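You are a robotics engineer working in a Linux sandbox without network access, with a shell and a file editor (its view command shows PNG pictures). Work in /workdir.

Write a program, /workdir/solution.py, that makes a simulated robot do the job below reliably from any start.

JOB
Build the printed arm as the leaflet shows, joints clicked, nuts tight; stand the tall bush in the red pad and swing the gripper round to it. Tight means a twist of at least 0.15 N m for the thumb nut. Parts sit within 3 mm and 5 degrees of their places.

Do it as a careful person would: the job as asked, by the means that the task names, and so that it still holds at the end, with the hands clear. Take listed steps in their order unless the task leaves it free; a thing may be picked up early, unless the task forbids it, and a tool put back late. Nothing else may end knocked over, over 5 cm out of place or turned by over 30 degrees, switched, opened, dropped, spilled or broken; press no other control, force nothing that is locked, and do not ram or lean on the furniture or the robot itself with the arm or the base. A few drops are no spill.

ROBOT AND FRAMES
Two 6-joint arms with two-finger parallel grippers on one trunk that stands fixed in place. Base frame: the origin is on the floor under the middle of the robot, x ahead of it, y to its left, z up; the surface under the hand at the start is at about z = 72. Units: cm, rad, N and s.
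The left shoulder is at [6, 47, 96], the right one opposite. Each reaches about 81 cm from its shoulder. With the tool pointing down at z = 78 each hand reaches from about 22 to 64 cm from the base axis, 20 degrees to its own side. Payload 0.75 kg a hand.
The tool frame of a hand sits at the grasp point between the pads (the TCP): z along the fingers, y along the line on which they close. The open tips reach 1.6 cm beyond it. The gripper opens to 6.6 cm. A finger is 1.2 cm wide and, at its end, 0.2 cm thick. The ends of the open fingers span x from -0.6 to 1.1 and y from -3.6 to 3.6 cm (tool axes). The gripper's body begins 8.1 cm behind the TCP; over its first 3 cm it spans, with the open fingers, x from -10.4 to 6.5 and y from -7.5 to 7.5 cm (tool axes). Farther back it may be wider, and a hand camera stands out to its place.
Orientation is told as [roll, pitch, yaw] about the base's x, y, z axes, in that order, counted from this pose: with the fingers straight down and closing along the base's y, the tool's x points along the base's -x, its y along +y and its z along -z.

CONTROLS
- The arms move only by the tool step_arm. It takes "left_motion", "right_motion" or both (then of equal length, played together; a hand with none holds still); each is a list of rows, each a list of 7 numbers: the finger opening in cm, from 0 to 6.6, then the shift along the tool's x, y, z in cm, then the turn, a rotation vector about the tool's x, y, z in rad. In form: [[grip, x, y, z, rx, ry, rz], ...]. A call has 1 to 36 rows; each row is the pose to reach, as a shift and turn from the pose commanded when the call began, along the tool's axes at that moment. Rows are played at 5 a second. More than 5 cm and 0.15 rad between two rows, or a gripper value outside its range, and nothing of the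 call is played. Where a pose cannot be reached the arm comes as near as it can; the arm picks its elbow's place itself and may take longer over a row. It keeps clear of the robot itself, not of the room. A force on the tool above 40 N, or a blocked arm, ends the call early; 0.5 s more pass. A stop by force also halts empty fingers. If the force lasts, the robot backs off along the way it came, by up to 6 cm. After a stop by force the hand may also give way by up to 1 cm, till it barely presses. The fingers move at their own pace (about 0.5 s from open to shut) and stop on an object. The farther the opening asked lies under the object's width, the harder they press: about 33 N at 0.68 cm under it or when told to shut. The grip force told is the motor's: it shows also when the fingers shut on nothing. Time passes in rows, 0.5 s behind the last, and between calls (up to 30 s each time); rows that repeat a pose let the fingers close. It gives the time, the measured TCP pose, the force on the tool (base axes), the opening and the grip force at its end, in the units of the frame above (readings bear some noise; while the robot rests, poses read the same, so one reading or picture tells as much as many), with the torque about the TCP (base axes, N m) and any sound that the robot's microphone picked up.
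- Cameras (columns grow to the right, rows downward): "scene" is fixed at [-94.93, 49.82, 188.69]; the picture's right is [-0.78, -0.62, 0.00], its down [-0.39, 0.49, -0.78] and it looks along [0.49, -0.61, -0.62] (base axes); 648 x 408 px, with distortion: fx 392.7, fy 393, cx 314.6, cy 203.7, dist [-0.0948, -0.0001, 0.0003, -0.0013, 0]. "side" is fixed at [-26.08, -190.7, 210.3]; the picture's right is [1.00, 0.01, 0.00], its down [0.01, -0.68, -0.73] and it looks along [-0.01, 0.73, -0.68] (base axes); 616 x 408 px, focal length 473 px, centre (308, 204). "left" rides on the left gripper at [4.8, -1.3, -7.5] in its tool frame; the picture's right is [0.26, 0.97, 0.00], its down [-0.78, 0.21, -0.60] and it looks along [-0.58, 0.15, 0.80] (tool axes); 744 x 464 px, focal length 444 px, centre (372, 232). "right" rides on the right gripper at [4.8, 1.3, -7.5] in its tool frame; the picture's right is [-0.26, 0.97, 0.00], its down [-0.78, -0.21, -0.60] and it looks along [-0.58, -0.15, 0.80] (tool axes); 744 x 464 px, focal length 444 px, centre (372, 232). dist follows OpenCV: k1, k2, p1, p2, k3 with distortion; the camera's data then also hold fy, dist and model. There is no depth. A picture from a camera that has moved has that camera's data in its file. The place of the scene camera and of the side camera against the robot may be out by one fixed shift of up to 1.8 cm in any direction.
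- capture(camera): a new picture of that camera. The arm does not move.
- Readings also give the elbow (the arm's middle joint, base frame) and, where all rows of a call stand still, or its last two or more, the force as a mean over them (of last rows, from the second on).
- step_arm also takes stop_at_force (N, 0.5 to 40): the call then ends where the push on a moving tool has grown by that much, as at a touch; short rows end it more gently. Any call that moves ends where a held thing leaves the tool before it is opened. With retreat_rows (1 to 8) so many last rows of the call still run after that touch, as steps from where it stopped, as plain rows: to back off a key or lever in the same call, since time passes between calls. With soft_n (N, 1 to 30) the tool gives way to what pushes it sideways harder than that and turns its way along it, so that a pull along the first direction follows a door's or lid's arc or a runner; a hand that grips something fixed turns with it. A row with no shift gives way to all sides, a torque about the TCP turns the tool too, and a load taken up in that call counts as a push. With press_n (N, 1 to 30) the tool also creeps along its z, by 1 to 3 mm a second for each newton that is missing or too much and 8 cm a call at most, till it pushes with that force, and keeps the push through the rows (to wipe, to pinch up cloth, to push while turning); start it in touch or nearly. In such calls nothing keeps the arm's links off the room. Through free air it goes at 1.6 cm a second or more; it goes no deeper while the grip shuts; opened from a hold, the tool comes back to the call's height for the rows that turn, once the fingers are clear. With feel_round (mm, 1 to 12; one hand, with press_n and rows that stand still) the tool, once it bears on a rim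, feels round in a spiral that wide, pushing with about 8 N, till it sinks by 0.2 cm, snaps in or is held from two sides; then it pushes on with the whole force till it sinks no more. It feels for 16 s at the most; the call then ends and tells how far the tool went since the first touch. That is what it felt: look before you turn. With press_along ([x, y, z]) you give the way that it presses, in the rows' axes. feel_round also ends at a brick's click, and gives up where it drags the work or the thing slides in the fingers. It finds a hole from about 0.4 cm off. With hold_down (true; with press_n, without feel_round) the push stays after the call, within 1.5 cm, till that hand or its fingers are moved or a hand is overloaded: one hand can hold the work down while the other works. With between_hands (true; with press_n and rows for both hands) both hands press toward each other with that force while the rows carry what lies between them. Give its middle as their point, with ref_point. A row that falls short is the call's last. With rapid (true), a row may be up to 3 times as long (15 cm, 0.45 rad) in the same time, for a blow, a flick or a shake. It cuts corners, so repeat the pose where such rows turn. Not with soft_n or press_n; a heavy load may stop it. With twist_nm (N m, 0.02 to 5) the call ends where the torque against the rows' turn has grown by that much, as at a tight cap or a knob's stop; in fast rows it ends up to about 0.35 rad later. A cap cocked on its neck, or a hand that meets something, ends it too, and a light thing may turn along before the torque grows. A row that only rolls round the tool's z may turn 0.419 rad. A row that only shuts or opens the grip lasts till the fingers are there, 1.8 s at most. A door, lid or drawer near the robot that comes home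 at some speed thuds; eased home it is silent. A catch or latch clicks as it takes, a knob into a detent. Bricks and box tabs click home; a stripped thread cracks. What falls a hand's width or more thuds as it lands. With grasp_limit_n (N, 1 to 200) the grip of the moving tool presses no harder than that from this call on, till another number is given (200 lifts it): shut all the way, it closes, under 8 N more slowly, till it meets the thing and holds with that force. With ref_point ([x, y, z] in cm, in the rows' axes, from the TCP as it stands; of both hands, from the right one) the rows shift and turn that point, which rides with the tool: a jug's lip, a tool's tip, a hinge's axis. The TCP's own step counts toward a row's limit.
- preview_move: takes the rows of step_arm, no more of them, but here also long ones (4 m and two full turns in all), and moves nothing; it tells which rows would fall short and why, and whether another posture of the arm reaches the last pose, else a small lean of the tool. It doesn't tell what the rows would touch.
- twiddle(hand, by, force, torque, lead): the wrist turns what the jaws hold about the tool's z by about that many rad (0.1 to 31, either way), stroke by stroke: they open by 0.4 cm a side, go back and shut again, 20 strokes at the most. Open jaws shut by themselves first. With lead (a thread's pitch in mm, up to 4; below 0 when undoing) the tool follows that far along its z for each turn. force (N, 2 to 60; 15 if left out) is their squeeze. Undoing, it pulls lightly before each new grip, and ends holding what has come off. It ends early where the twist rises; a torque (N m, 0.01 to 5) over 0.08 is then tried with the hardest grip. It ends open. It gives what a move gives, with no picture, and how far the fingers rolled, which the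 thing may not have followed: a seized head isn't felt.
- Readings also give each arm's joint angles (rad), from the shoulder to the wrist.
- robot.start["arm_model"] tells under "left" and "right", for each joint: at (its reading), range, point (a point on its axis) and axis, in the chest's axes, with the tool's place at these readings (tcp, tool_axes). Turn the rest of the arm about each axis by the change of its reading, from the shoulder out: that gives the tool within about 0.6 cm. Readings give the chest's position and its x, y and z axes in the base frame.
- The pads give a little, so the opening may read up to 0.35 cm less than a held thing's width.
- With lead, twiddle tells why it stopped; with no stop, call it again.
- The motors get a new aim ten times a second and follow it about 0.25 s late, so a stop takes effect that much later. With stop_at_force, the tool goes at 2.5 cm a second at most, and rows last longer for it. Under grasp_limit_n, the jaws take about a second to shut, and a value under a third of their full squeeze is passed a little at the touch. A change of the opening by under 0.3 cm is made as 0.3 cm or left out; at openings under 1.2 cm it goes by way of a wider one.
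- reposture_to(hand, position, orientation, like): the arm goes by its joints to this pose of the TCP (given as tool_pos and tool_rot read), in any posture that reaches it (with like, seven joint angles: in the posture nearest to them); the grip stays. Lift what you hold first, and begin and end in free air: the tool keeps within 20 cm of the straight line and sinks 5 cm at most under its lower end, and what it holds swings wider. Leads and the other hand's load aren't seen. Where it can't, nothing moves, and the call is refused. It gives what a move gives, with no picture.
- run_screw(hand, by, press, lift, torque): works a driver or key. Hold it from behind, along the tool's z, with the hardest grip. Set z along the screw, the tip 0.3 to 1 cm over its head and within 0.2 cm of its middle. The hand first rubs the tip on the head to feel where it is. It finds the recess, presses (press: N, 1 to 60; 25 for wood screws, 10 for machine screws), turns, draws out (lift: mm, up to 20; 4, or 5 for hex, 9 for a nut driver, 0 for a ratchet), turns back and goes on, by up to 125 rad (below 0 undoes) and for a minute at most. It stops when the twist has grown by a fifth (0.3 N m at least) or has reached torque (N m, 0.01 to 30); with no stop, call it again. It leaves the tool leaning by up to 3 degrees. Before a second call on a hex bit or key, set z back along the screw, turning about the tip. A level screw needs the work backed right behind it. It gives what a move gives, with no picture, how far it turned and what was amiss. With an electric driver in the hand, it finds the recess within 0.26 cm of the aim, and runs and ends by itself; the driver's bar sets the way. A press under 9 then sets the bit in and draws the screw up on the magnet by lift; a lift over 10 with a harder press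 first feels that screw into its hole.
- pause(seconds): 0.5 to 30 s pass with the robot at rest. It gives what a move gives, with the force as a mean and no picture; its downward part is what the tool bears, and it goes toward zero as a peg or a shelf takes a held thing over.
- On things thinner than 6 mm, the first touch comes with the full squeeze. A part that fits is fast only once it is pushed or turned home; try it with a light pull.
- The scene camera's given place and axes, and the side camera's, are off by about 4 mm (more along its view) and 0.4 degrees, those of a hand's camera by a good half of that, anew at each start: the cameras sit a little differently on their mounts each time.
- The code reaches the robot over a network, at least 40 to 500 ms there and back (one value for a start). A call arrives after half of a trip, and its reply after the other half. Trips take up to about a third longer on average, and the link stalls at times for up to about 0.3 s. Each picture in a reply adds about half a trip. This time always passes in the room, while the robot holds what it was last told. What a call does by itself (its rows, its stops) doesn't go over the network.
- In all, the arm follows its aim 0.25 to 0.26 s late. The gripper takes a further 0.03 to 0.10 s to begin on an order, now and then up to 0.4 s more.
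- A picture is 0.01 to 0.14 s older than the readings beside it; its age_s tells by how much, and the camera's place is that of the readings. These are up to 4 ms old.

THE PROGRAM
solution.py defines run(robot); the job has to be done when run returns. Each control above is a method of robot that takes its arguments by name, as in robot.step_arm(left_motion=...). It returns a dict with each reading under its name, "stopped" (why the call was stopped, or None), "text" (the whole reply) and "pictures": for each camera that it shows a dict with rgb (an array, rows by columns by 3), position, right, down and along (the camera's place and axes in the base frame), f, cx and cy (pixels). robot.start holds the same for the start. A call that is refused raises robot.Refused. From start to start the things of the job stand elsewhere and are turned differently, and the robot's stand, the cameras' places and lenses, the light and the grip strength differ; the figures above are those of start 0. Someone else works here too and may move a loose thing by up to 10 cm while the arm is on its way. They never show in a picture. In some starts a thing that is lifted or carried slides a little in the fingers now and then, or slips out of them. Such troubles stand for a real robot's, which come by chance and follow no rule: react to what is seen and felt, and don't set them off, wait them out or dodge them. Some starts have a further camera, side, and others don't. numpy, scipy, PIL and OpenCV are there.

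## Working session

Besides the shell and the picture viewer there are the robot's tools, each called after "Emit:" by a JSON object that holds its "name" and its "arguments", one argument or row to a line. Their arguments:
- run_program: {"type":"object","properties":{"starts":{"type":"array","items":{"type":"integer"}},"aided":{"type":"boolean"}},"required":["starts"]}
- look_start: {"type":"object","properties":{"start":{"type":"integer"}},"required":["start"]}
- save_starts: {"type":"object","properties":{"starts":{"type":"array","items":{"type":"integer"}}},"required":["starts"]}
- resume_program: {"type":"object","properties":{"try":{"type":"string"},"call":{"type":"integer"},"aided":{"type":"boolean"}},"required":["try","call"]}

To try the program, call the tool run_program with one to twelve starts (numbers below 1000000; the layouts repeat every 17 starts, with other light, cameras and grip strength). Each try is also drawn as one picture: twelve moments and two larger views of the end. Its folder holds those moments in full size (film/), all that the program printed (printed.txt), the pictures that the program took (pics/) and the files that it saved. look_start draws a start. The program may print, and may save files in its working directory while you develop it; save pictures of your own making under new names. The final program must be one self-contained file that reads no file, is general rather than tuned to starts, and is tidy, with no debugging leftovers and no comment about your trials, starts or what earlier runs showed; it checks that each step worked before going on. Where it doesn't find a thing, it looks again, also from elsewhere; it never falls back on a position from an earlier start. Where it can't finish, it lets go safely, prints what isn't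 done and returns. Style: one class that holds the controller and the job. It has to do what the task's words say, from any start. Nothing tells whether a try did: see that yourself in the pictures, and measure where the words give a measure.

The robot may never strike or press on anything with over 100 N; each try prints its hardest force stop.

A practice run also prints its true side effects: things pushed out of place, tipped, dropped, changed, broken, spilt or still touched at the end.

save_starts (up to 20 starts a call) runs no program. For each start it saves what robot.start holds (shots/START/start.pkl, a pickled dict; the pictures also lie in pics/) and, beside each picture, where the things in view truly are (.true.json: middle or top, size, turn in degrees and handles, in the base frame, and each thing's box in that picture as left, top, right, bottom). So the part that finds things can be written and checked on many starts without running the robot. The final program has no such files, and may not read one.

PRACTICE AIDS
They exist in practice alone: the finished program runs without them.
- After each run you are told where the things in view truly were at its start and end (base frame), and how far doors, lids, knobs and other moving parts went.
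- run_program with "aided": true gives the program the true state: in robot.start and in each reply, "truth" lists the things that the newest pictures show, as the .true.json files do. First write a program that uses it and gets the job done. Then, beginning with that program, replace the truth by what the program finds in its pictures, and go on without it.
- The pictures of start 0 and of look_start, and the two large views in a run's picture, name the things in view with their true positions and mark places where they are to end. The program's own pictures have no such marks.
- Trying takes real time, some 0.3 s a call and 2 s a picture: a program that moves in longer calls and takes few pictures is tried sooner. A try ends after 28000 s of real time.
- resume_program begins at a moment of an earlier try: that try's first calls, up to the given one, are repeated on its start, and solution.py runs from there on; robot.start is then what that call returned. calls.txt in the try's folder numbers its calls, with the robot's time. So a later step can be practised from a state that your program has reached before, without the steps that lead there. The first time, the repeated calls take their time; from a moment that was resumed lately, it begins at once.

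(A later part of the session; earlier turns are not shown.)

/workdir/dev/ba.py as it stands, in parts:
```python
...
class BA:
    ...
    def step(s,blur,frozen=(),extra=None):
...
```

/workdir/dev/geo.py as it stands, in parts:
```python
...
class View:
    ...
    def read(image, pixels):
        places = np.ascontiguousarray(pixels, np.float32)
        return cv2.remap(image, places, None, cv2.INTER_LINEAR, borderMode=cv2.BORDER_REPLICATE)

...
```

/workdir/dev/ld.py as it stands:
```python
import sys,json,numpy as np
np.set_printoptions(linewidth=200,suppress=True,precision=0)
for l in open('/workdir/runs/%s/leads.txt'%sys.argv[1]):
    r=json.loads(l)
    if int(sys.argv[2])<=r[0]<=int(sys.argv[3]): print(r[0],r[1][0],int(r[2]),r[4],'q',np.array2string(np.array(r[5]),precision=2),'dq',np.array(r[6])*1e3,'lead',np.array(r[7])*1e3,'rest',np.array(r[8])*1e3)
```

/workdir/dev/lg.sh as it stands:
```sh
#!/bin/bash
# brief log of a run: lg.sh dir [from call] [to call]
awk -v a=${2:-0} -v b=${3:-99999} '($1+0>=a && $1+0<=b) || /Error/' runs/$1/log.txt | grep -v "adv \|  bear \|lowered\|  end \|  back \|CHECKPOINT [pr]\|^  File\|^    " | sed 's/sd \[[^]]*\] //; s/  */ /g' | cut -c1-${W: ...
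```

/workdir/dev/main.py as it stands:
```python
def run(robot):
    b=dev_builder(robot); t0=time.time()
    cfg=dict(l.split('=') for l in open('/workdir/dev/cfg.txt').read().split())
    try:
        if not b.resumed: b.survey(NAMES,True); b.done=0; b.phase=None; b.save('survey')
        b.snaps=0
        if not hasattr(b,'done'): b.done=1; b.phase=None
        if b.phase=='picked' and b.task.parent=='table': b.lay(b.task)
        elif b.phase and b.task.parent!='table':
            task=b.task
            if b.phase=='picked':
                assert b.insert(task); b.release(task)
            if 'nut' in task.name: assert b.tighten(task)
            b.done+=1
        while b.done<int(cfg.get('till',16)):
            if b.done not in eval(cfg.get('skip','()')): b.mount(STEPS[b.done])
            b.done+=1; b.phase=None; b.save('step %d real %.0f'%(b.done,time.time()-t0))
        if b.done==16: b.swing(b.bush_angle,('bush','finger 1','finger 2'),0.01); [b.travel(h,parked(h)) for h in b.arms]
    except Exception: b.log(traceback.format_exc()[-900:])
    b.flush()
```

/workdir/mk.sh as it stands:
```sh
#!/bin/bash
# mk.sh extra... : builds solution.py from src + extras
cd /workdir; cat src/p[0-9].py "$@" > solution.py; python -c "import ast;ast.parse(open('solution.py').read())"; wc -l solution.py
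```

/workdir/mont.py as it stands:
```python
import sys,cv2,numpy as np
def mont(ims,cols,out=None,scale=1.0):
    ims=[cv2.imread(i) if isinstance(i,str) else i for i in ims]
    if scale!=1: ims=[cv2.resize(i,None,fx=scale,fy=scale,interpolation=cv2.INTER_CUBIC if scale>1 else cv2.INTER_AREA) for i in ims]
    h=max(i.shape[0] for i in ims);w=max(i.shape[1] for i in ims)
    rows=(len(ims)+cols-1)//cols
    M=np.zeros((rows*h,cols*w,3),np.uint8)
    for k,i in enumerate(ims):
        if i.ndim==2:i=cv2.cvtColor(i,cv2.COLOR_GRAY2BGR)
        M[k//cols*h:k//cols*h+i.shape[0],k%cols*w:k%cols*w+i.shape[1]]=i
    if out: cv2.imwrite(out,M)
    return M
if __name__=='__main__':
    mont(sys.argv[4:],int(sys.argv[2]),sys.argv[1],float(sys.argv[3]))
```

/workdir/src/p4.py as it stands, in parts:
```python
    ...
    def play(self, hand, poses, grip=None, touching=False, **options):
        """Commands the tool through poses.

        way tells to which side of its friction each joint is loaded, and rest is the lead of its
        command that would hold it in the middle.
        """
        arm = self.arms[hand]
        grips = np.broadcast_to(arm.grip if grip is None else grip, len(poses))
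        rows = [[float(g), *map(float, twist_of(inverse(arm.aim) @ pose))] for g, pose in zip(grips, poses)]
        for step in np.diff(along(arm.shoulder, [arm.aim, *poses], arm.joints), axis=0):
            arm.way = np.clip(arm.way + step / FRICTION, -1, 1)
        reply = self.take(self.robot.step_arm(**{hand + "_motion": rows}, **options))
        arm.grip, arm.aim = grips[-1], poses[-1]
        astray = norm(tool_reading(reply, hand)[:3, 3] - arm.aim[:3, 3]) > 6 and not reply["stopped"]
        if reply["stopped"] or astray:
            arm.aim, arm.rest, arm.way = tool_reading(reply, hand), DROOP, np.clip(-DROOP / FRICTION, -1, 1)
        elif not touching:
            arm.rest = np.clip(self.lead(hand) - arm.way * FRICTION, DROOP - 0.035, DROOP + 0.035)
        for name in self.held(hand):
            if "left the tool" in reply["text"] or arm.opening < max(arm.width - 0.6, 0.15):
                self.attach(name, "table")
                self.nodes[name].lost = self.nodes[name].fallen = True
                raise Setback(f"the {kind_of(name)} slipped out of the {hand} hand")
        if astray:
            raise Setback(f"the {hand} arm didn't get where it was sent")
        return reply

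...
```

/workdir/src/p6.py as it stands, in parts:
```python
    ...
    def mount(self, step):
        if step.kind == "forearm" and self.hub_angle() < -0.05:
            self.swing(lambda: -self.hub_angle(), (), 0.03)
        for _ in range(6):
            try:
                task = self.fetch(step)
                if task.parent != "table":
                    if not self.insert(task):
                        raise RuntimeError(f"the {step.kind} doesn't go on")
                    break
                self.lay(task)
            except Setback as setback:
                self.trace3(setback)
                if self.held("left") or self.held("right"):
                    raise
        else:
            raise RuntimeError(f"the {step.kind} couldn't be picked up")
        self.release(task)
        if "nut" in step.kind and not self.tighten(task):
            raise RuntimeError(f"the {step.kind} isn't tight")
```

Emit:
{"name": "resume_program", "arguments": {
  "try": "028_start12",
  "call": 1226,
  "aided": true
}}

```text
start 12: the program ran to its end; ended at 2081 s after 83 calls; force stops 0; side effects: arm upper is still touched; picture: runs/029_start12/film.png
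truly, at the start (base frame, cm): arm foot middle [45.9, 12.0, 73.2], turned -96.0 degrees; gear motor middle [43.7, 1.2, 73.9], turned -72.0 degrees; motor clamp middle [30.0, -4.6, 72.5], turned -85.0 degrees; tall bush middle [28.1, -15.2, 73.8], turned -85.0 degrees; arm column middle [66.2, 12.1, 76.6], turned -91.0 degrees; shoulder bracket middle [59.0, 25.7, 75.6], turned -88.0 degrees; upper arm middle [55.2, -26.8, 73.6], turned -89.0 degrees; forearm middle [49.1, -24.5, 73.2], turned -8.0 degrees; elbow cap middle [41.6, -10.1, 72.7], turned -117.0 degrees; gripper body middle [39.4, -18.0, 73.2], turned -93.0 degrees; gripper finger middle [40.1, -27.8, 72.6], turned -78.0 degrees; gripper finger middle [33.5, -34.1, 72.6], turned -65.0 degrees; thumb nut middle [33.2, 13.5, 72.7], turned -148.0 degrees; thumb nut middle [29.7, 6.8, 72.7], turned -179.0 degrees; thumb nut middle [40.5, 20.3, 72.7], turned -161.0 degrees; thumb nut middle [38.2, 8.4, 72.7], turned -165.0 degrees
truly, at the end (base frame, cm): arm foot middle [52.5, 0.4, 85.4], turned -114.0 degrees; gear motor middle [53.6, 0.0, 97.0], turned -113.0 degrees; motor clamp middle [53.4, 0.0, 99.3], turned -114.0 degrees; tall bush middle [28.1, -15.2, 73.8], turned -85.0 degrees; arm column middle [52.5, 0.4, 90.0], turned -113.0 degrees; shoulder bracket middle [53.0, 0.2, 97.0], turned -113.0 degrees; upper arm middle [46.9, -2.0, 96.5], turned -112.0 degrees; forearm middle [48.8, -24.5, 73.2], turned -5.0 degrees; elbow cap middle [41.6, -10.1, 72.7], turned -117.0 degrees; gripper body middle [39.4, -18.0, 73.2], turned -93.0 degrees; gripper finger middle [40.1, -27.8, 72.6], turned -78.0 degrees; gripper finger middle [33.5, -34.1, 72.6], turned -65.0 degrees; thumb nut middle [51.0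, -2.9, 86.1], turned -164.0 degrees; thumb nut middle [54.0, 3.9, 86.1], turned -174.0 degrees; thumb nut middle [52.4, -2.3, 100.5], turned 12.0 degrees; thumb nut middle [54.4, 2.3, 100.6], turned -61.0 degrees
```

```bash
cd /workdir; d=$(ls runs | tail -1); echo $d; dev/lg.sh $d | grep -v "score" | tail -70
```

```text
029_start12
1226 0 plan upper arm to motor 3.2 right w4.0 t35 r0 
1239 1981 picked open 3.89 inhand [ 0.1 -0.1 0.1 -0.4 0.3 -0.8]
1241 1987 ! step_arm stopped in row 8 (right hand): the held thing left the tool; the commanded pose is now the measured one ['stopped in row 8 (right
1241 1987 SETBACK the upper arm slipped out of the right hand
1275 2036 plan upper arm to motor 3.5 right w4.0 t28 r0 
1288 2052 picked open 3.89 inhand [ 0.4 -0.2 -0.2 -0.1 -0.2 0.2]
1300 2068 above [ 0.7 0.1 17.4 0.9 1. -0.6] hub -39.2 [45.4, -1.4, 96.6] y-112.0 t88
1309 2081 SETBACK the right arm didn't get where it was sent
1309 2081 ution.py", line 1529, in press
<run_path>.Setback: the right arm didn't get where it was sent
```

```bash
cd /workdir; awk '$1>=1288' runs/029_start12/log.txt | cut -c1-150 | head -30; python dev/ld.py 029_start12 1303 1309;  python mont.py v/a.png 2 0.5 runs/029_start12/ov/1299.jpg runs/029_start12/ov/1300.jpg
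```

```text
1288 2052   picked  open 3.89 inhand [ 0.4 -0.2 -0.2 -0.1 -0.2  0.2]
1288 2052 CHECKPOINT picked upper arm
1292 2061      adv 31.7 [1.5  2.99 4.17] rest [ -1.  -9. -11.  -2.  -4.  -1.]
1293 2063      adv 27.8 [0.7  1.19 3.64] rest [  0. -13.  -9.  -3.  -4.   3.]
1294 2064      adv 25.1 [0.35 0.56 2.13] rest [  0. -11. -12.  -2.  -0.  -1.]
1295 2065      adv 22.2 [0.33 0.49 2.3 ] rest [ -0. -11. -12.  -9.   3.   2.]
1296 2066      adv 19.6 [0.13 0.22 0.76] rest [ -1. -12. -10.  -7.   2.   5.]
1297 2067      adv 19.6 [0.07 0.08 0.66] rest [ -1. -12. -12.  -6.   3.   5.]
1298 2068      adv 17.9 [ 0.24  0.58 -0.17] rest [  1. -13. -13.   2.   1.  -2.]
1300 2068   above [ 0.7  0.1 17.4  0.9  1.  -0.6] sd [0.8 0.3 0.7 0.4 0.3 0.2] hub -39.2 [45.4, -1.4, 96.6] y-112.0 t88
1300 2068      adv 17.4 [ 0.29  0.67 -0.07] rest [  1. -13. -13.   2.   1.  -2.]
1301 2070      adv 14.1 [0.69 1.56 0.42] rest [  1. -12. -12.   1.  -3.  -3.]
1302 2071      adv 10.7 [0.43 0.82 1.49] rest [  1. -14. -12.   1.  -3.  -2.]
1303 2072      adv 8.7 [0.35 0.61 1.76] rest [ -0. -14. -13.  -1.  -3.  -0.]
1304 2073      adv 6.7 [0.33 0.56 1.74] rest [  0. -14. -12.  -4.  -1.   3.]
1304 2073   lowered [ 0.6 -1.8  6.7  0.9  1.1 -0.2] 
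1305 2075   bear 2 [ 0.5 -1.1  3.7  0.1  0.3  0.4] F [-6. -8. -2.]
1306 2076   bear 2 [ 0.3 -1.1  3.8 -0.1  0.4  0.4] F [-7. -4. -4.]
1307 2078   bear 5 [ 0.5 -1.1  3.5  0.   0.4  0.5] F [-9. -9. -3.]
1308 2080   bear 10 [ 1.5 -0.9  1.7  0.1  0.2  0.5] F [-10.  -1.  -2.]
1309 2081   SETBACK the right arm didn't get where it was sent
1309 2081 ution.py", line 1529, in press
    reply = self.bear(task.hand, self.tool_for(task, height - 0.3), -force * up, self.pose(task.name)[:3, 3])
  File "solution.py", line 1291, in bear
    return self.follow(hand, [goal + arm.rest + lead + np.clip(lead, -FRICTION, FRICTION)], pace, touching=True, **options)
           ~~~~~~~~~~~^^^^^^^^^^^^^^^^^^^^^^^^^^^^^^^^^^^^^^^^^^^^^^^^^^^^^^^^^^^^^^^^^^^^^^^^^^^^^^^^^^^^^^^^^^^^^^^^^^^^^
  File "solution.py", line 1128, in follow
    reply = self.play(hand, part, grip, **options)
  File "solution.py", line 1940, in _play
    before=s.arms[hand].joints; r=ArmBuilder.play(s,hand,poses,grip,touching,**o)
1303 r 0 2 q [ 1.17  0.84  1.29 -1.98  1.13  0.86] dq [-4. -0.  1. -4. -5.  3.] lead [-3. -2. -6. -3. -5.  2.] rest [ -0. -14. -13.  -1.  -3.  -0.]
1304 r 0 1 q [ 1.17  0.84  1.29 -1.98  1.12  0.86] dq [-4.  1. -1. -3. -3.  1.] lead [-2. -2. -5. -5. -3.  5.] rest [  0. -14. -12.  -4.  -1.   3.]
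1305 r 1 6 q [ 1.16  0.84  1.27 -1.95  1.11  0.83] dq [ -3.  -0. -16.  28.  -8. -29.] lead [-19. -16. -14.   4.   6.   5.] rest [  0. -14. -12.  -4.  -1.   3.]
1306 r 1 2 q [ 1.16  0.84  1.27 -1.95  1.11  0.83] dq [ 0. -1. -1.  2. -2. -0.] lead [-25. -15. -14.  -2.   3.   7.] rest [  0. -14. -12.  -4.  -1.   3.]
1307 r 1 5 q [ 1.16  0.84  1.27 -1.95  1.11  0.83] dq [-1. -1.  1. -1. -0. -1.] lead [-48. -14. -15.   3.   6.   8.] rest [  0. -14. -12.  -4.  -1.   3.]
1308 r 1 7 q [ 1.16  0.84  1.27 -1.95  1.11  0.83] dq [-3. -1.  2. -1.  1.  1.] lead [-87. -12. -17.  11.   9.   8.] rest [  0. -14. -12.  -4.  -1.   3.]
```

View /workdir/v/a.png

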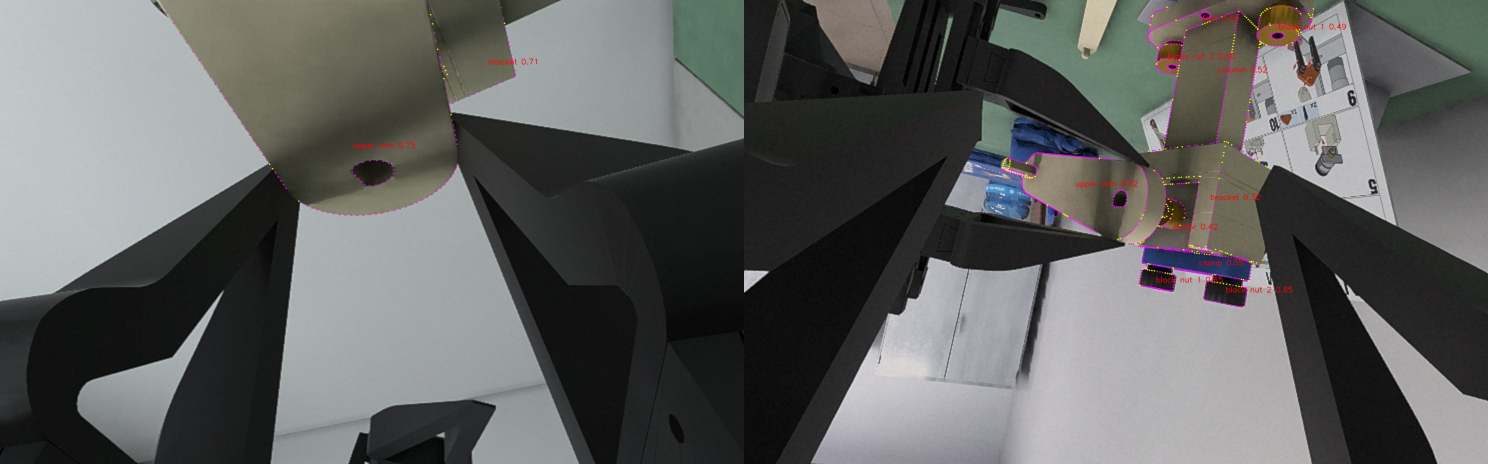

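```bash
cd /workdir; cat > dev/sub.py <<'E'
def sub(f,a,b,n=1):
    f='/workdir/src/%s.py'%f if '/' not in f else f
    p=open(f).read(); assert p.count(a)>=1,(f,a); open(f,'w').write(p.replace(a,b) if n==0 else p.replace(a,b,n))
def cut(f,a,b,new):
    f='/workdir/src/%s.py'%f if '/' not in f else f
    p=open(f).read(); i=p.index(a); j=p.index(b,i) if b else len(p); open(f,'w').write(p[:i]+new+p[j:])
E
cd dev; python - <<'E'
from sub import *
sub('p4','> 6 and not reply["stopped"]','> 6 and not touching and not reply["stopped"]')
sub('p6','if step.kind == "forearm" and','if step.kind in ("upper arm", "forearm") and')
E
cd ..; ./mk.sh dev/harness.py dev/main.py
```

```text
1996 solution.py
```

Emit:
{"name": "resume_program", "arguments": {
  "try": "028_start12",
  "call": 1226,
  "aided": true
}}

```text
start 12: the program ran to its end; ended at 1965 s after 0 calls; force stops 0; side effects: none; picture: runs/030_start12/film.png
truly, at the start (base frame, cm): arm foot middle [45.9, 12.0, 73.2], turned -96.0 degrees; gear motor middle [43.7, 1.2, 73.9], turned -72.0 degrees; motor clamp middle [30.0, -4.6, 72.5], turned -85.0 degrees; tall bush middle [28.1, -15.2, 73.8], turned -85.0 degrees; arm column middle [66.2, 12.1, 76.6], turned -91.0 degrees; shoulder bracket middle [59.0, 25.7, 75.6], turned -88.0 degrees; upper arm middle [55.2, -26.8, 73.6], turned -89.0 degrees; forearm middle [49.1, -24.5, 73.2], turned -8.0 degrees; elbow cap middle [41.6, -10.1, 72.7], turned -117.0 degrees; gripper body middle [39.4, -18.0, 73.2], turned -93.0 degrees; gripper finger middle [40.1, -27.8, 72.6], turned -78.0 degrees; gripper finger middle [33.5, -34.1, 72.6], turned -65.0 degrees; thumb nut middle [33.2, 13.5, 72.7], turned -148.0 degrees; thumb nut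 middle [29.7, 6.8, 72.7], turned -179.0 degrees; thumb nut middle [40.5, 20.3, 72.7], turned -161.0 degrees; thumb nut middle [38.2, 8.4, 72.7], turned -165.0 degrees
truly, at the end (base frame, cm): arm foot middle [52.5, 0.4, 85.4], turned -114.0 degrees; gear motor middle [53.6, 0.0, 97.0], turned -113.0 degrees; motor clamp middle [53.4, 0.0, 99.3], turned -114.0 degrees; tall bush middle [28.1, -15.2, 73.8], turned -85.0 degrees; arm column middle [52.5, 0.4, 90.0], turned -114.0 degrees; shoulder bracket middle [53.0, 0.2, 97.0], turned -113.0 degrees; upper arm middle [55.2, -26.8, 73.6], turned -89.0 degrees; forearm middle [49.1, -24.5, 73.2], turned -8.0 degrees; elbow cap middle [41.6, -10.1, 72.7], turned -117.0 degrees; gripper body middle [39.4, -18.0, 73.2], turned -93.0 degrees; gripper finger middle [40.1, -27.8, 72.6], turned -78.0 degrees; gripper finger middle [33.5, -34.1, 72.6], turned -65.0 degrees; thumb nut middle [51.0, -2.9, 86.1], turned -164.0 degrees; thumb nut middle [54.0, 3.9, 86.1], turned -174.0 degrees; thumb nut middle [52.4, -2.2, 100.5], turned 12.0 degrees; thumb nut middle [54.4, 2.4, 100.6], turned -61.0 degrees
```

```bash
cd /workdir; d=$(ls runs | tail -1); echo $d; dev/lg.sh $d | grep -v "score" | tail -70
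```

```text
030_start12
1226 0 Traceback (most recent call last):
RuntimeError: no way to turn the hub
```

```bash
cd /workdir; ls; wc -l src/*.py dev/*.py | tail -50; cat dev/cfg.txt dev/resume.txt
```

```text
crop.py
dev
lab.py
mk.sh
mont.py
pics
runs
shots
solution.py
src
start0
v
    32 dev/e16.py
    18 dev/e3.py
    18 dev/e4.py
    20 dev/e5.py
   245 dev/geo.py
     3 dev/hand_try.py
    90 dev/harness.py
     5 dev/ld.py
    66 dev/lib0.py
    20 dev/main.py
    44 dev/models0.py
    18 dev/off.py
    14 dev/plot.py
     6 dev/sub.py
    26 dev/t1.py
    20 dev/t10.py
    16 dev/t11.py
    27 dev/t12.py
     7 dev/t13.py
    26 dev/t2.py
    25 dev/t20.py
     9 dev/t21.py
    47 dev/t22.py
    10 dev/t23.py
    29 dev/t24.py
    22 dev/t24b.py
    13 dev/t25.py
    15 dev/t26.py
    11 dev/t27.py
     9 dev/t28.py
     7 dev/t29.py
    30 dev/t3.py
    13 dev/t30.py
    11 dev/t31.py
    21 dev/t32.py
     9 dev/t33.py
    16 dev/t34.py
     8 dev/t35.py
     9 dev/t36.py
    10 dev/t37.py
    12 dev/t38.py
    14 dev/t39.py
    45 dev/t4.py
    14 dev/t40.py
    38 dev/t5.py
    10 dev/t6.py
    46 dev/t7.py
    18 dev/t8.py
    11 dev/t9.py
  3445 total
till=16
028_start12 1226
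```

```bash
cd /workdir; cat src/p6.py
```

```text
    # -------------------------------------------------------------- putting things in place

    def miss(self, task):
        """The twist from a seat to its thing."""
        return twist_of(inverse(task.seat) @ self.between(task.parent, task.name))

    def tool_for(self, task, height):
        """The tool's pose that brings a held thing to a height above its seat."""
        return self.pose(task.parent) @ task.seat @ shift(z=height) @ self.between(task.name, task.hand)

    def watch(self, task, hands=None):
        """Looks with the cameras that attend a task; gives the best score of its thing."""
        best = 0
        for hand in hands or task.eyes:
            view = self.snap(hand)
            if self.borne(task.parent):
                self.find_hub(view)
            best = max(best, self.study(view, [task.parent, task.name]).get(task.name, 0))
        return best

    def post(self, task, name, *others):
        """Brings the other hand's camera to where it best sees how a thing stands to others."""
        pose = self.outlook(OTHER[task.hand], name, others)
        task.eyes = [task.hand]
        if pose is not None:
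            self.travel(OTHER[task.hand], pose, OPEN, insist=False)
            task.eyes.append(OTHER[task.hand])
            self.watch(task, task.eyes[1:])

    def lower(self, task, height, patience=4):
        axis = -(self.pose(task.parent) @ task.seat)[:3, 2]
        return self.advance(task.hand, self.tool_for(task, 0), self.between(task.hand, task.name)[:3, 3], axis, height, patience)

    def jostle(self, task, amount=1.0):
        """Takes in that a touch may have turned the hub and shifted a thing in the jaws."""
        self.swivel(0, 0.02 * amount)
        if self.nodes[task.name].parent == task.hand:
            pinch = self.between(task.name, task.hand) @ shift(*PINCH)
            self.shake(task.name, pinch, amount * np.array([0.05, 0.02, 0.05, 0.01, 0.03, 0.01]))

    def press(self, task, most, force=2):
        """Pushes a held thing toward its seat, harder each time that it stalls."""
        up = (self.pose(task.parent) @ task.seat)[:3, 2]
        for _ in range(30):
            height = self.miss(task)[2]
            reply = self.bear(task.hand, self.tool_for(task, height - 0.3), -force * up, self.pose(task.name)[:3, 3])
            self.trace2(task, "bear %d" % force, reply)
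            if height - self.miss(task)[2] < 0.06:
                force += 3 if force < 5 else 5
            if force > most or self.snaps or reply["stopped"]:
                break
        self.jostle(task)
        self.watch(task)
        self.trace2(task, "looked")
        self.bear(task.hand, self.pose(task.hand), 0 * Z, self.pose(task.name)[:3, 3], 0.3)

    def slide_in(self, task, height, way):
        """Gets a held thing into a gap with sharp edges: sets it down short of the gap, leaning
        forward, and slides it till its leading edge is caught and the rest follows."""
        seat = self.pose(task.parent) @ task.seat
        leaning = Record(**vars(task))
        if self.miss(task)[2] < height + 0.3:
            self.glide(task.hand, self.tool_for(task, height + 0.6))
        leaning.seat = shift(*task.seat[:3, 3] + height * Z - 0.17 * way) @ turn(0.07 * np.cross(Z, way)) @ shift(z=-height)
        self.lower(leaning, height + 0.45)
        self.watch(task)
        self.trace2(task, "leaning")
        self.lower(leaning, height - 0.2, patience=2)
        leaning.seat = shift(*0.25 * way) @ leaning.seat
        for force in np.arange(0, 6, 0.6):
            miss = self.miss(task)
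            self.trace2(task, "slide %.1f" % force)
            if miss[2] < height - 0.35 or miss[:3] @ way > 0.3:
                break
            self.bear(task.hand, self.tool_for(leaning, miss[2] - 0.3), seat[:3, :3] @ (force * way - 3 * Z), self.pose(task.name)[:3, 3])
        self.jostle(task)
        self.watch(task)
        self.trace2(task, "looked")
        self.bear(task.hand, self.pose(task.hand), 0 * Z, self.pose(task.name)[:3, 3], 0.3)
        return self.miss(task)[2] < height - 0.25

    def trace2(self, *values):
        pass

    def bring(self, task):
        """Carries a held thing to just above its seat."""
        hover = self.tool_for(task, task.free + HOVER)
        self.make_way(task.hand, [hover, self.tool_for(task, 0)])
        self.travel(task.hand, hover)
        self.check_hold(task.hand, task.name)

    def insert(self, task):
        """Carries a held thing to its seat and pushes it home; False if it doesn't get there."""
        self.bring(task)
        self.post(task, task.name, task.parent)
        self.snaps, home = 0, THREAD * ("nut" in task.kind)
        for _ in range(6):
            self.lower(task, task.free + 0.7)
            self.watch(task)
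            self.trace2(task, "above")
            if all(any(self.slide_in(task, *ledge) for _ in range(4)) for ledge in task.ledges):
                self.lower(task, 0.3 if task.ledges else max(home + 0.1, task.free - 0.5))
                self.trace2(task, "lowered")
                self.press(task, min(10, task.push))
            if self.miss(task)[2] < task.free - 0.35 and task.push > 10 and not self.snaps:
                self.press(task, task.push, 10)
            if self.snaps or self.miss(task)[2] < home + (0.12 if home or task.push == SNAP else 0.3):
                return True
            self.glide(task.hand, self.tool_for(task, task.free + 1.3))
        return False

    def upright(self, name):
        """A thing's pose in the table's frame, if it came to rest there."""
        pose = self.between("table", name)
        return shift(*pose[:2, 3]) @ turn(bearing(pose[:3, 0]) * Z) @ self.nodes[name].kind.rests[0]

    def release(self, task):
        """Lets go of a thing at its seat and draws the hand back."""
        hand = task.hand
        self.attach(task.name, task.parent)
        self.grip(hand, min(OPEN, self.arms[hand].opening + 0.6))
        self.loosen(task.name, [0.05, 0.05, 0.1, 0.02, 0.02, 0.02])
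        if task.parent == "table":
            self.loosen(task.name, [0.1, 0.1, 0.2, 0.1, 0.1, 0.03])
            self.learn("table", task.name, self.upright(task.name), np.diag([0, 0, 1, 1, 1, 0] / ON_TABLE ** 2))
        self.glide(hand, self.pose(hand) @ shift(z=-4))
        score = self.watch(task)
        self.trace2(task, "released")
        self.trace2(task, "score %.2f" % score)

    # -------------------------------------------------------------- nuts

    def strokes_for(self, name, point):
        """The hand, its tilt and the azimuths with which a nut at a point gets the longest stroke."""
        obstacles, ways = self.obstacles([name]), []
        for hand, tilt in product(self.arms, np.radians([22, 30, 38, 46, 54])):
            azimuths = bearing(point - self.arms[hand].shoulder) + np.radians(np.arange(72, -73, -6))
            costs = self.ease(hand, [pinching(point, azimuth, tilt) for azimuth in azimuths], NUT_OPENING, obstacles, least=0.27, spare=0.12)
            for span in np.split(np.arange(len(costs)), np.flatnonzero(costs == np.inf)):
                span = span[costs[span] < np.inf]
                ways.append((len(span) - 6 * tilt, hand, tilt, azimuths[span]))
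        _, hand, tilt, azimuths = max(ways, key=lambda way: way[0])
        if len(azimuths) < 5:
            raise RuntimeError(f"no room to turn the {name}")
        return hand, tilt, azimuths

    def sweep(self, hand, poses, rest, force=None, pace=1.0, grip=None):
        """Turns the tool through poses, with the joints' friction allowed for; gives the torque against that."""
        joints, point = self.joints(hand), carry(poses[0], PINCH)
        path = list(along(self.arms[hand].shoulder, poses, joints))
        corners = [self.reading_for(hand, angles) + rest + FRICTION * np.clip((angles - before) / 0.01, -1, 1)
                   + (0 if force is None else self.strain(hand, angles, force, point)) for before, angles in zip([joints] + path, path)]
        reply = self.follow(hand, corners, pace, grip, touching=force is not None, rapid=pace > 1)
        return np.dot(reply[hand + "_moment"], poses[-1][:3, 2]) / poses[-1][2, 2]

    def stroke(self, task, path, rest, stage, lean):
        """Turns a gripped nut along a path, stage by stage, while the hand leans the hub on its stop.

        Gives the twist after each stage, the poses that were gone through, and how far the hub turned.
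        """
        hand, twists = task.hand, []
        lever = np.cross(Z, (self.pose(task.name) - self.pose("hub"))[:3, 3])
        lean, start = lean * lever / (lever @ lever) - Z, carry(self.pose(hand), PINCH)
        for end in range(stage, len(path), stage):
            twists.append(self.sweep(hand, path[end - stage:end + 1], rest, lean, 1.8))
            slid = (carry(self.pose(hand), PINCH) - start) @ unit(lever)
            if abs(slid) > DRAG:
                break
        self.arms[hand].rest = rest
        self.bear(hand, self.pose(hand), 0 * Z, self.pose(task.name)[:3, 3], 1.0)
        self.trace2(task, "end %s slid %.1f" % (np.round(twists, 2), 10 * slid))
        return twists, end, slid / norm(lever) * (abs(slid) > DRAG)

    def tighten(self, task):
        """Turns a nut down till two strokes running meet the twist of a tight nut, or well past its seat."""
        name, node = task.name, self.nodes[task.name]
        hand, tilt, azimuths = self.strokes_for(name, (self.pose(task.parent) @ task.seat)[:3, 3])
        arm, astray, free, firm, beyond = self.arms[hand], True, [], 0, 0.0
        task.hand, task.eyes = hand, [hand]
        self.put(name, task.parent, task.seat @ shift(z=self.miss(task)[2]), [0.02, 0.02, 0.05, 0.01, 0.01, 0.01])

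        def poses():
            return [pinching(self.pose(name)[:3, 3], azimuth, tilt) for azimuth in azimuths]

        self.trace2(task, "strokes %s %.0f %s" % (hand, np.degrees(tilt), np.degrees(azimuths[[0, -1]])))
        self.make_way(hand, poses())
        for count in range(int(30 * PI / np.ptp(azimuths))):
            if astray:
                self.travel(hand, shift(z=2.5) @ poses()[0], NUT_OPENING)
                self.watch(task)
                self.advance(hand, poses()[0], PINCH, -Z)
                rest = arm.rest
            elif count % 4 == 0 or free:
                self.watch(task)
            height, end = self.miss(task)[2], 0
            self.grip(hand, 0)
            if abs(arm.opening - 2.07) < 0.2:
                staged = bool(free) or height < 0.17
                twists, end, dragged = self.stroke(task, poses(), rest, *((3, LEAN) if staged else (len(azimuths) - 1, LEAN / 3)))
                if staged and len(free) < 3:
                    free.append(np.mean(twists))
                firm = firm + 1 if height < 0.08 and (dragged < 0 or np.mean(twists) > np.mean(free) + TWIST) else 0
                sunk = PITCH * (azimuths[0] - azimuths[end]) / 2 / PI
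                beyond = beyond + sunk if height < 0.04 else 0
                node.local = node.local @ shift(z=-np.clip(height, 0, sunk))
                self.loosen(name, [0, 0, 0.01, 0, 0, 0])
                if dragged:
                    self.swivel(dragged, 0.4 * dragged)
                    self.watch(task)
            else:
                self.swivel(0, 0.1)
            self.jostle(task, 0.5)
            if firm == 2 or beyond > 1.5 * PITCH:
                self.grip(hand, NUT_OPENING)
                self.glide(hand, shift(z=3) @ self.pose(hand))
                self.loosen(name, [0, 0, 0.1, 0, 0, 0])
                self.watch(task)
                self.trace2(task, "looked")
                return self.miss(task)[2] < 0.12
            self.sweep(hand, poses()[end::-1], rest, None, 1.8, NUT_OPENING)
            rest = (rest + arm.rest) / 2
            off = carry(self.pose(hand), PINCH) - carry(poses()[0], PINCH)
            astray = norm(off) > 0.35 or not end
            self.trace2(task, "back %s firm %d" % ((10 * off).round(1), firm))
            if astray:
                self.glide(hand, shift(z=2) @ self.pose(hand))
        return False

    # -------------------------------------------------------------- swinging the arm

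    def swung(self, angle, pose):
        """A pose, turned about the hub's axis."""
        return self.pose("hub") @ turn(angle * Z) @ inverse(self.pose("hub")) @ pose

    def swing(self, to_go, sight, tolerance):
        """Turns the hub by the column till no angle is left to go; sight is what the other camera watches."""
        grasps, column, obstacles = grasps_of("column"), self.pose("column"), self.obstacles(["column"])
        fixed = self.obstacles([name for name in self.things() if self.borne(name)])
        tools = np.array([column @ grasp.pose for grasp in grasps])
        costs = {hand: self.ease_at_work(hand, tools, 5.0, obstacles, tools @ shift(z=-APPROACH)) + [9 * (grasp.width < 2) for grasp in grasps]
                 + sum(self.ease(hand, self.swung(share * to_go(), tools), 5.0, fixed, 0.5) for share in (0.5, 1.05)) for hand in self.arms}
        hand = min(costs, key=lambda hand: costs[hand].min())
        if costs[hand].min() == np.inf:
            raise RuntimeError("no way to turn the hub")
        grasp = grasps[np.argmin(costs[hand])]
        task = Record(hand=hand, name="column", parent="foot", seat=self.between("foot", "column"), eyes=[hand])
        self.trace2(task, "swing %s %.1f w%.1f t%.0f go %.1f" % (hand, costs[hand].min(), grasp.width, np.degrees(grasp.tilt), np.degrees(to_go())))
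        self.travel(OTHER[hand], parked(OTHER[hand]))
        self.travel(hand, column @ grasp.pose @ shift(z=-APPROACH), 5.0)
        self.watch(task)
        self.close_on(hand, "column", grasp)
        for _ in range(12):
            if abs(to_go()) < 0.3 and len(task.eyes) == 1 and sight:
                self.post(task, *sight)
            if abs(to_go()) < tolerance:
                break
            angle, before, rest = to_go() - np.clip(to_go() / 5, -0.15, 0.15) * (abs(to_go()) > 0.1), self.pose(hand), self.arms[hand].rest
            self.glide(hand, self.swung(angle, before)) if abs(angle) < 0.1 else self.sweep(
                hand, [self.swung(share, before) for share in np.linspace(0, angle, 9)], rest, None, 0.5)
            turned = twist_of(self.pose(hand) @ inverse(before))[5]
            self.swivel(turned, 0.015 + 0.05 * abs(turned))
            self.watch(task)
            self.trace2(task, "swung %.1f %.1f go %.1f" % tuple(np.degrees([angle, turned, to_go()])))
        self.grip(hand, 5.0)
        self.glide(hand, self.pose(hand) @ shift(z=-APPROACH))
        self.swivel(0, 0.015)
        self.watch(task)
        self.trace2(task, "swing left %.1f" % np.degrees(to_go()))

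    def bush_angle(self):
        """How far the hub has to turn to bring the middle of the gripper to the bush."""
        middle = np.mean([carry(self.between("hub", name), [0, -5.5, 0.6]) for name in ("finger 1", "finger 2")], 0)
        return wrap(bearing(self.between("hub", "bush")[:3, 3]) - bearing(middle))

    # -------------------------------------------------------------- the job

    def spare(self, kind_):
        return [name for name in self.things() if kind_of(name) == kind_ and self.loose(name)]

    def plan(self, step):
        """The best way toward a step: straight to the seat, to a spot on the table from which that
        can be done, or through the other hand."""
        names, grasps = self.spare(step.kind), grasps_of(step.kind)
        seating, turns = {}, {}
        for hand in self.arms:
            seating[hand], turns[hand] = self.seat_costs(hand, names[0], self.pose(step.parent) @ step.seat, step.free)
        picking = {(hand, name): self.pick_costs(hand, name, [self.pose(name)])[0] for hand, name in product(self.arms, names)}
        costs = {(hand, name): cost + seating[hand] for (hand, name), cost in picking.items()}
        hand, name = min(costs, key=lambda key: costs[key].min())
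        best = Record(cost=costs[hand, name].min(), name=name, holds=[(hand, np.argmin(costs[hand, name]), None)])
        if best.cost > min(cost.min() for cost in picking.values()) + min(cost.min() for cost in seating.values()) + REGRASP:
            name = min(picking, key=lambda key: picking[key].min())[1]
            best = min(best, self.plan_aside(name, seating), key=lambda way: way.cost)
        for giver, passes in product(self.arms, (1, 2)) if best.cost == np.inf else ():
            best = min(best, self.plan_passing(name, giver, passes, picking[giver, name], seating), key=lambda way: way.cost)
        if best.cost == np.inf:
            raise RuntimeError(f"no way to hold the {step.kind}")
        best.hand, n, _ = best.holds[-1]
        best.holds = [(hand, grasps[n], pose) for hand, n, pose in best.holds]
        return Record(**{**vars(step), "seat": step.seat @ turns[best.hand][n], **vars(best)})

    def meeting(self, name, grasps):
        """The cost and the best pose of a thing for both hands to hold it at once."""
        left, right = grasps["left"].pose, grasps["right"].pose
        across = unit(right[:3, 2] - left[:3, 2])
        ahead = unit(np.cross(across, np.cross(left[:3, 2] + 0.01 * left[:3, 0], across)))
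        inward = inverse(frame(ahead, across, np.cross(ahead, across), (left[:3, 3] + right[:3, 3]) / 2))
        poses = np.array([shift(x, 0, z) @ turn(yaw * Z) @ turn(pitch * Y) @ inward
                          for (x, z), yaw, pitch in product(((33, 84), (36, 92), (40, 100)), (-0.5, 0, 0.5), np.arange(-3, 3.2, 0.45))])
        body, obstacles = self.nodes[name].kind.body, self.obstacles([name])
        costs = sum(self.ease(hand, poses @ grasp.pose @ shift(z=-back), OPEN, obstacles, spare=0.15) / 2
                    for hand, grasp in grasps.items() for back in (0, APPROACH)) + 0.05 * (poses[:, 2, 3] - 84)
        for grasp in grasps.values():
            lever = np.cross(body.centre - carry(grasp.pose, PINCH), grasp.pose[:3, 1])
            costs += np.abs(poses[:, 2, :3] @ lever)
        costs[np.min([gaps(body, inverse(place) @ poses, other, 3) for other, place in obstacles], 0) < 2.5] = np.inf
        return costs.min(), poses[np.argmin(costs)]

    def plan_passing(self, name, giver, passes, picking, seating):
        """The best way to pass a thing once or twice between the hands on its way to its seat."""
        grasps, hands = grasps_of(kind_of(name)), [giver, OTHER[giver], giver][:passes + 1]
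        stages = [picking, np.array([0.5 * grasp.cost + 0.5 * grasp.tilt for grasp in grasps])][:passes] + [seating[hands[-1]]]
        choices = [np.argsort(costs)[:np.sum(costs < np.inf)] for costs in stages]
        choices[0], choices[-1] = thin(choices[0], 24 // passes), thin(choices[-1], 24 // passes)
        total, best = sum(np.ix_(*[costs[which] for costs, which in zip(stages, choices)])), Record(cost=np.inf)
        for n in range(passes if total.size else 0):
            pair = [[grasps[m] for m in which] for which in choices[n:n + 2]]
            room = apart(*pair) if hands[n] == "left" else apart(*pair[::-1]).T
            crowding = np.where(room > 0, 0.3 / (room + 0.2), np.inf)
            total = total + crowding.reshape([1] * n + list(room.shape) + [1] * (passes - n - 1))
        meeting = lru_cache(None)(lambda left, right: self.meeting(name, {"left": grasps[left], "right": grasps[right]}))
        for flat in thin(np.argsort(total, None)[:min(200, np.sum(total < np.inf))], 24):
            chosen = [which[n] for which, n in zip(choices, np.unravel_index(flat, total.shape))]
            meetings = [meeting(*chosen[n:n + 2][::1 if hands[n] == "left" else -1]) for n in range(passes)]
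            cost = total.flat[flat] + sum(cost + REGRASP for cost, _ in meetings)
            if cost < best.cost:
                best = Record(cost=cost, name=name, holds=list(zip(hands, chosen, [None] + [pose for _, pose in meetings])))
        return best

    def free_spots(self, name):
        """Poses on the table at which a thing lies well clear of all others."""
        sort, obstacles = self.nodes[name].kind, self.obstacles([name])
        middle = shift(*-sort.body.centre * [1, 1, 0]) @ sort.rests[0]
        yaws = [0] if sort.round else np.arange(12) * PI / 6
        poses = np.array([shift(x, y, TABLE) @ turn(yaw * Z) @ middle for x, y, yaw in product(range(30, 51, 5), range(-28, 22, 6), yaws)])
        room = np.min([gaps(sort.body, inverse(place) @ poses, body, 3) for body, place in obstacles], 0)
        return poses[room > 2.5]

    def plan_aside(self, name, seating):
        """The best way to move a thing to a spot from which it can be taken to its seat."""
        spots = self.free_spots(name)
        onward, best = np.full(len(spots), np.inf), Record(cost=np.inf)
        for hand, costs in seating.items():
            which = [n for n in np.argsort(costs)[:12:2] if costs[n] < np.inf]
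            onward = np.minimum(onward, np.min(self.pick_costs(hand, name, spots, which) + costs[which], 1, initial=np.inf))
        for hand in self.arms:
            picking = self.pick_costs(hand, name, [self.pose(name)])[0]
            which, good = np.argsort(picking)[:12], np.argsort(onward)[:60]
            costs = self.pick_costs(hand, name, spots[good], which) + picking[which] + onward[good, None]
            if costs.min(initial=np.inf) < best.cost:
                spot, n = np.unravel_index(np.argmin(costs), costs.shape)
                best = Record(cost=costs.min(), name=name, holds=[(hand, which[n], None)], parent="table",
                              seat=shift(z=-TABLE) @ spots[good[spot]], free=0.3, push=2)
        return best

    def lay(self, task):
        """Carries a held thing to a spot on the table and leaves it there."""
        task.eyes, self.snaps = [task.hand], 0
        self.bring(task)
        self.lower(task, 0.1, patience=2)
        self.press(task, task.push)
        self.release(task)

    def fetch(self, step):
        """Takes up a part for a step and carries it on: to its seat, or to a better spot on the table."""
        self.survey([name for name in NAMES if kind_of(name) == step.kind])
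        task = self.plan(step)
        self.trace2(task, "plan %s to %s %.1f %s" % (task.name, task.parent, task.cost, " ".join("%s w%.1f t%.0f r%.0f %s" % (h, g.width, np.degrees(g.tilt), g.roll, "" if p is None else p[:3, 3].round()) for h, g, p in task.holds)))
        for hand, task.grasp, pose in task.holds:
            self.pick(hand, task.name, task.grasp) if pose is None else self.take_over(hand, task.name, task.grasp, pose)
        self.trace2(task, "picked")
        return task

    def mount(self, step):
        if step.kind in ("upper arm", "forearm") and self.hub_angle() < -0.05:
            self.swing(lambda: -self.hub_angle(), (), 0.03)
        for _ in range(6):
            try:
                task = self.fetch(step)
                if task.parent != "table":
                    if not self.insert(task):
                        raise RuntimeError(f"the {step.kind} doesn't go on")
                    break
                self.lay(task)
            except Setback as setback:
                self.trace3(setback)
                if self.held("left") or self.held("right"):
                    raise
        else:
            raise RuntimeError(f"the {step.kind} couldn't be picked up")
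        self.release(task)
        if "nut" in step.kind and not self.tighten(task):
            raise RuntimeError(f"the {step.kind} isn't tight")
```

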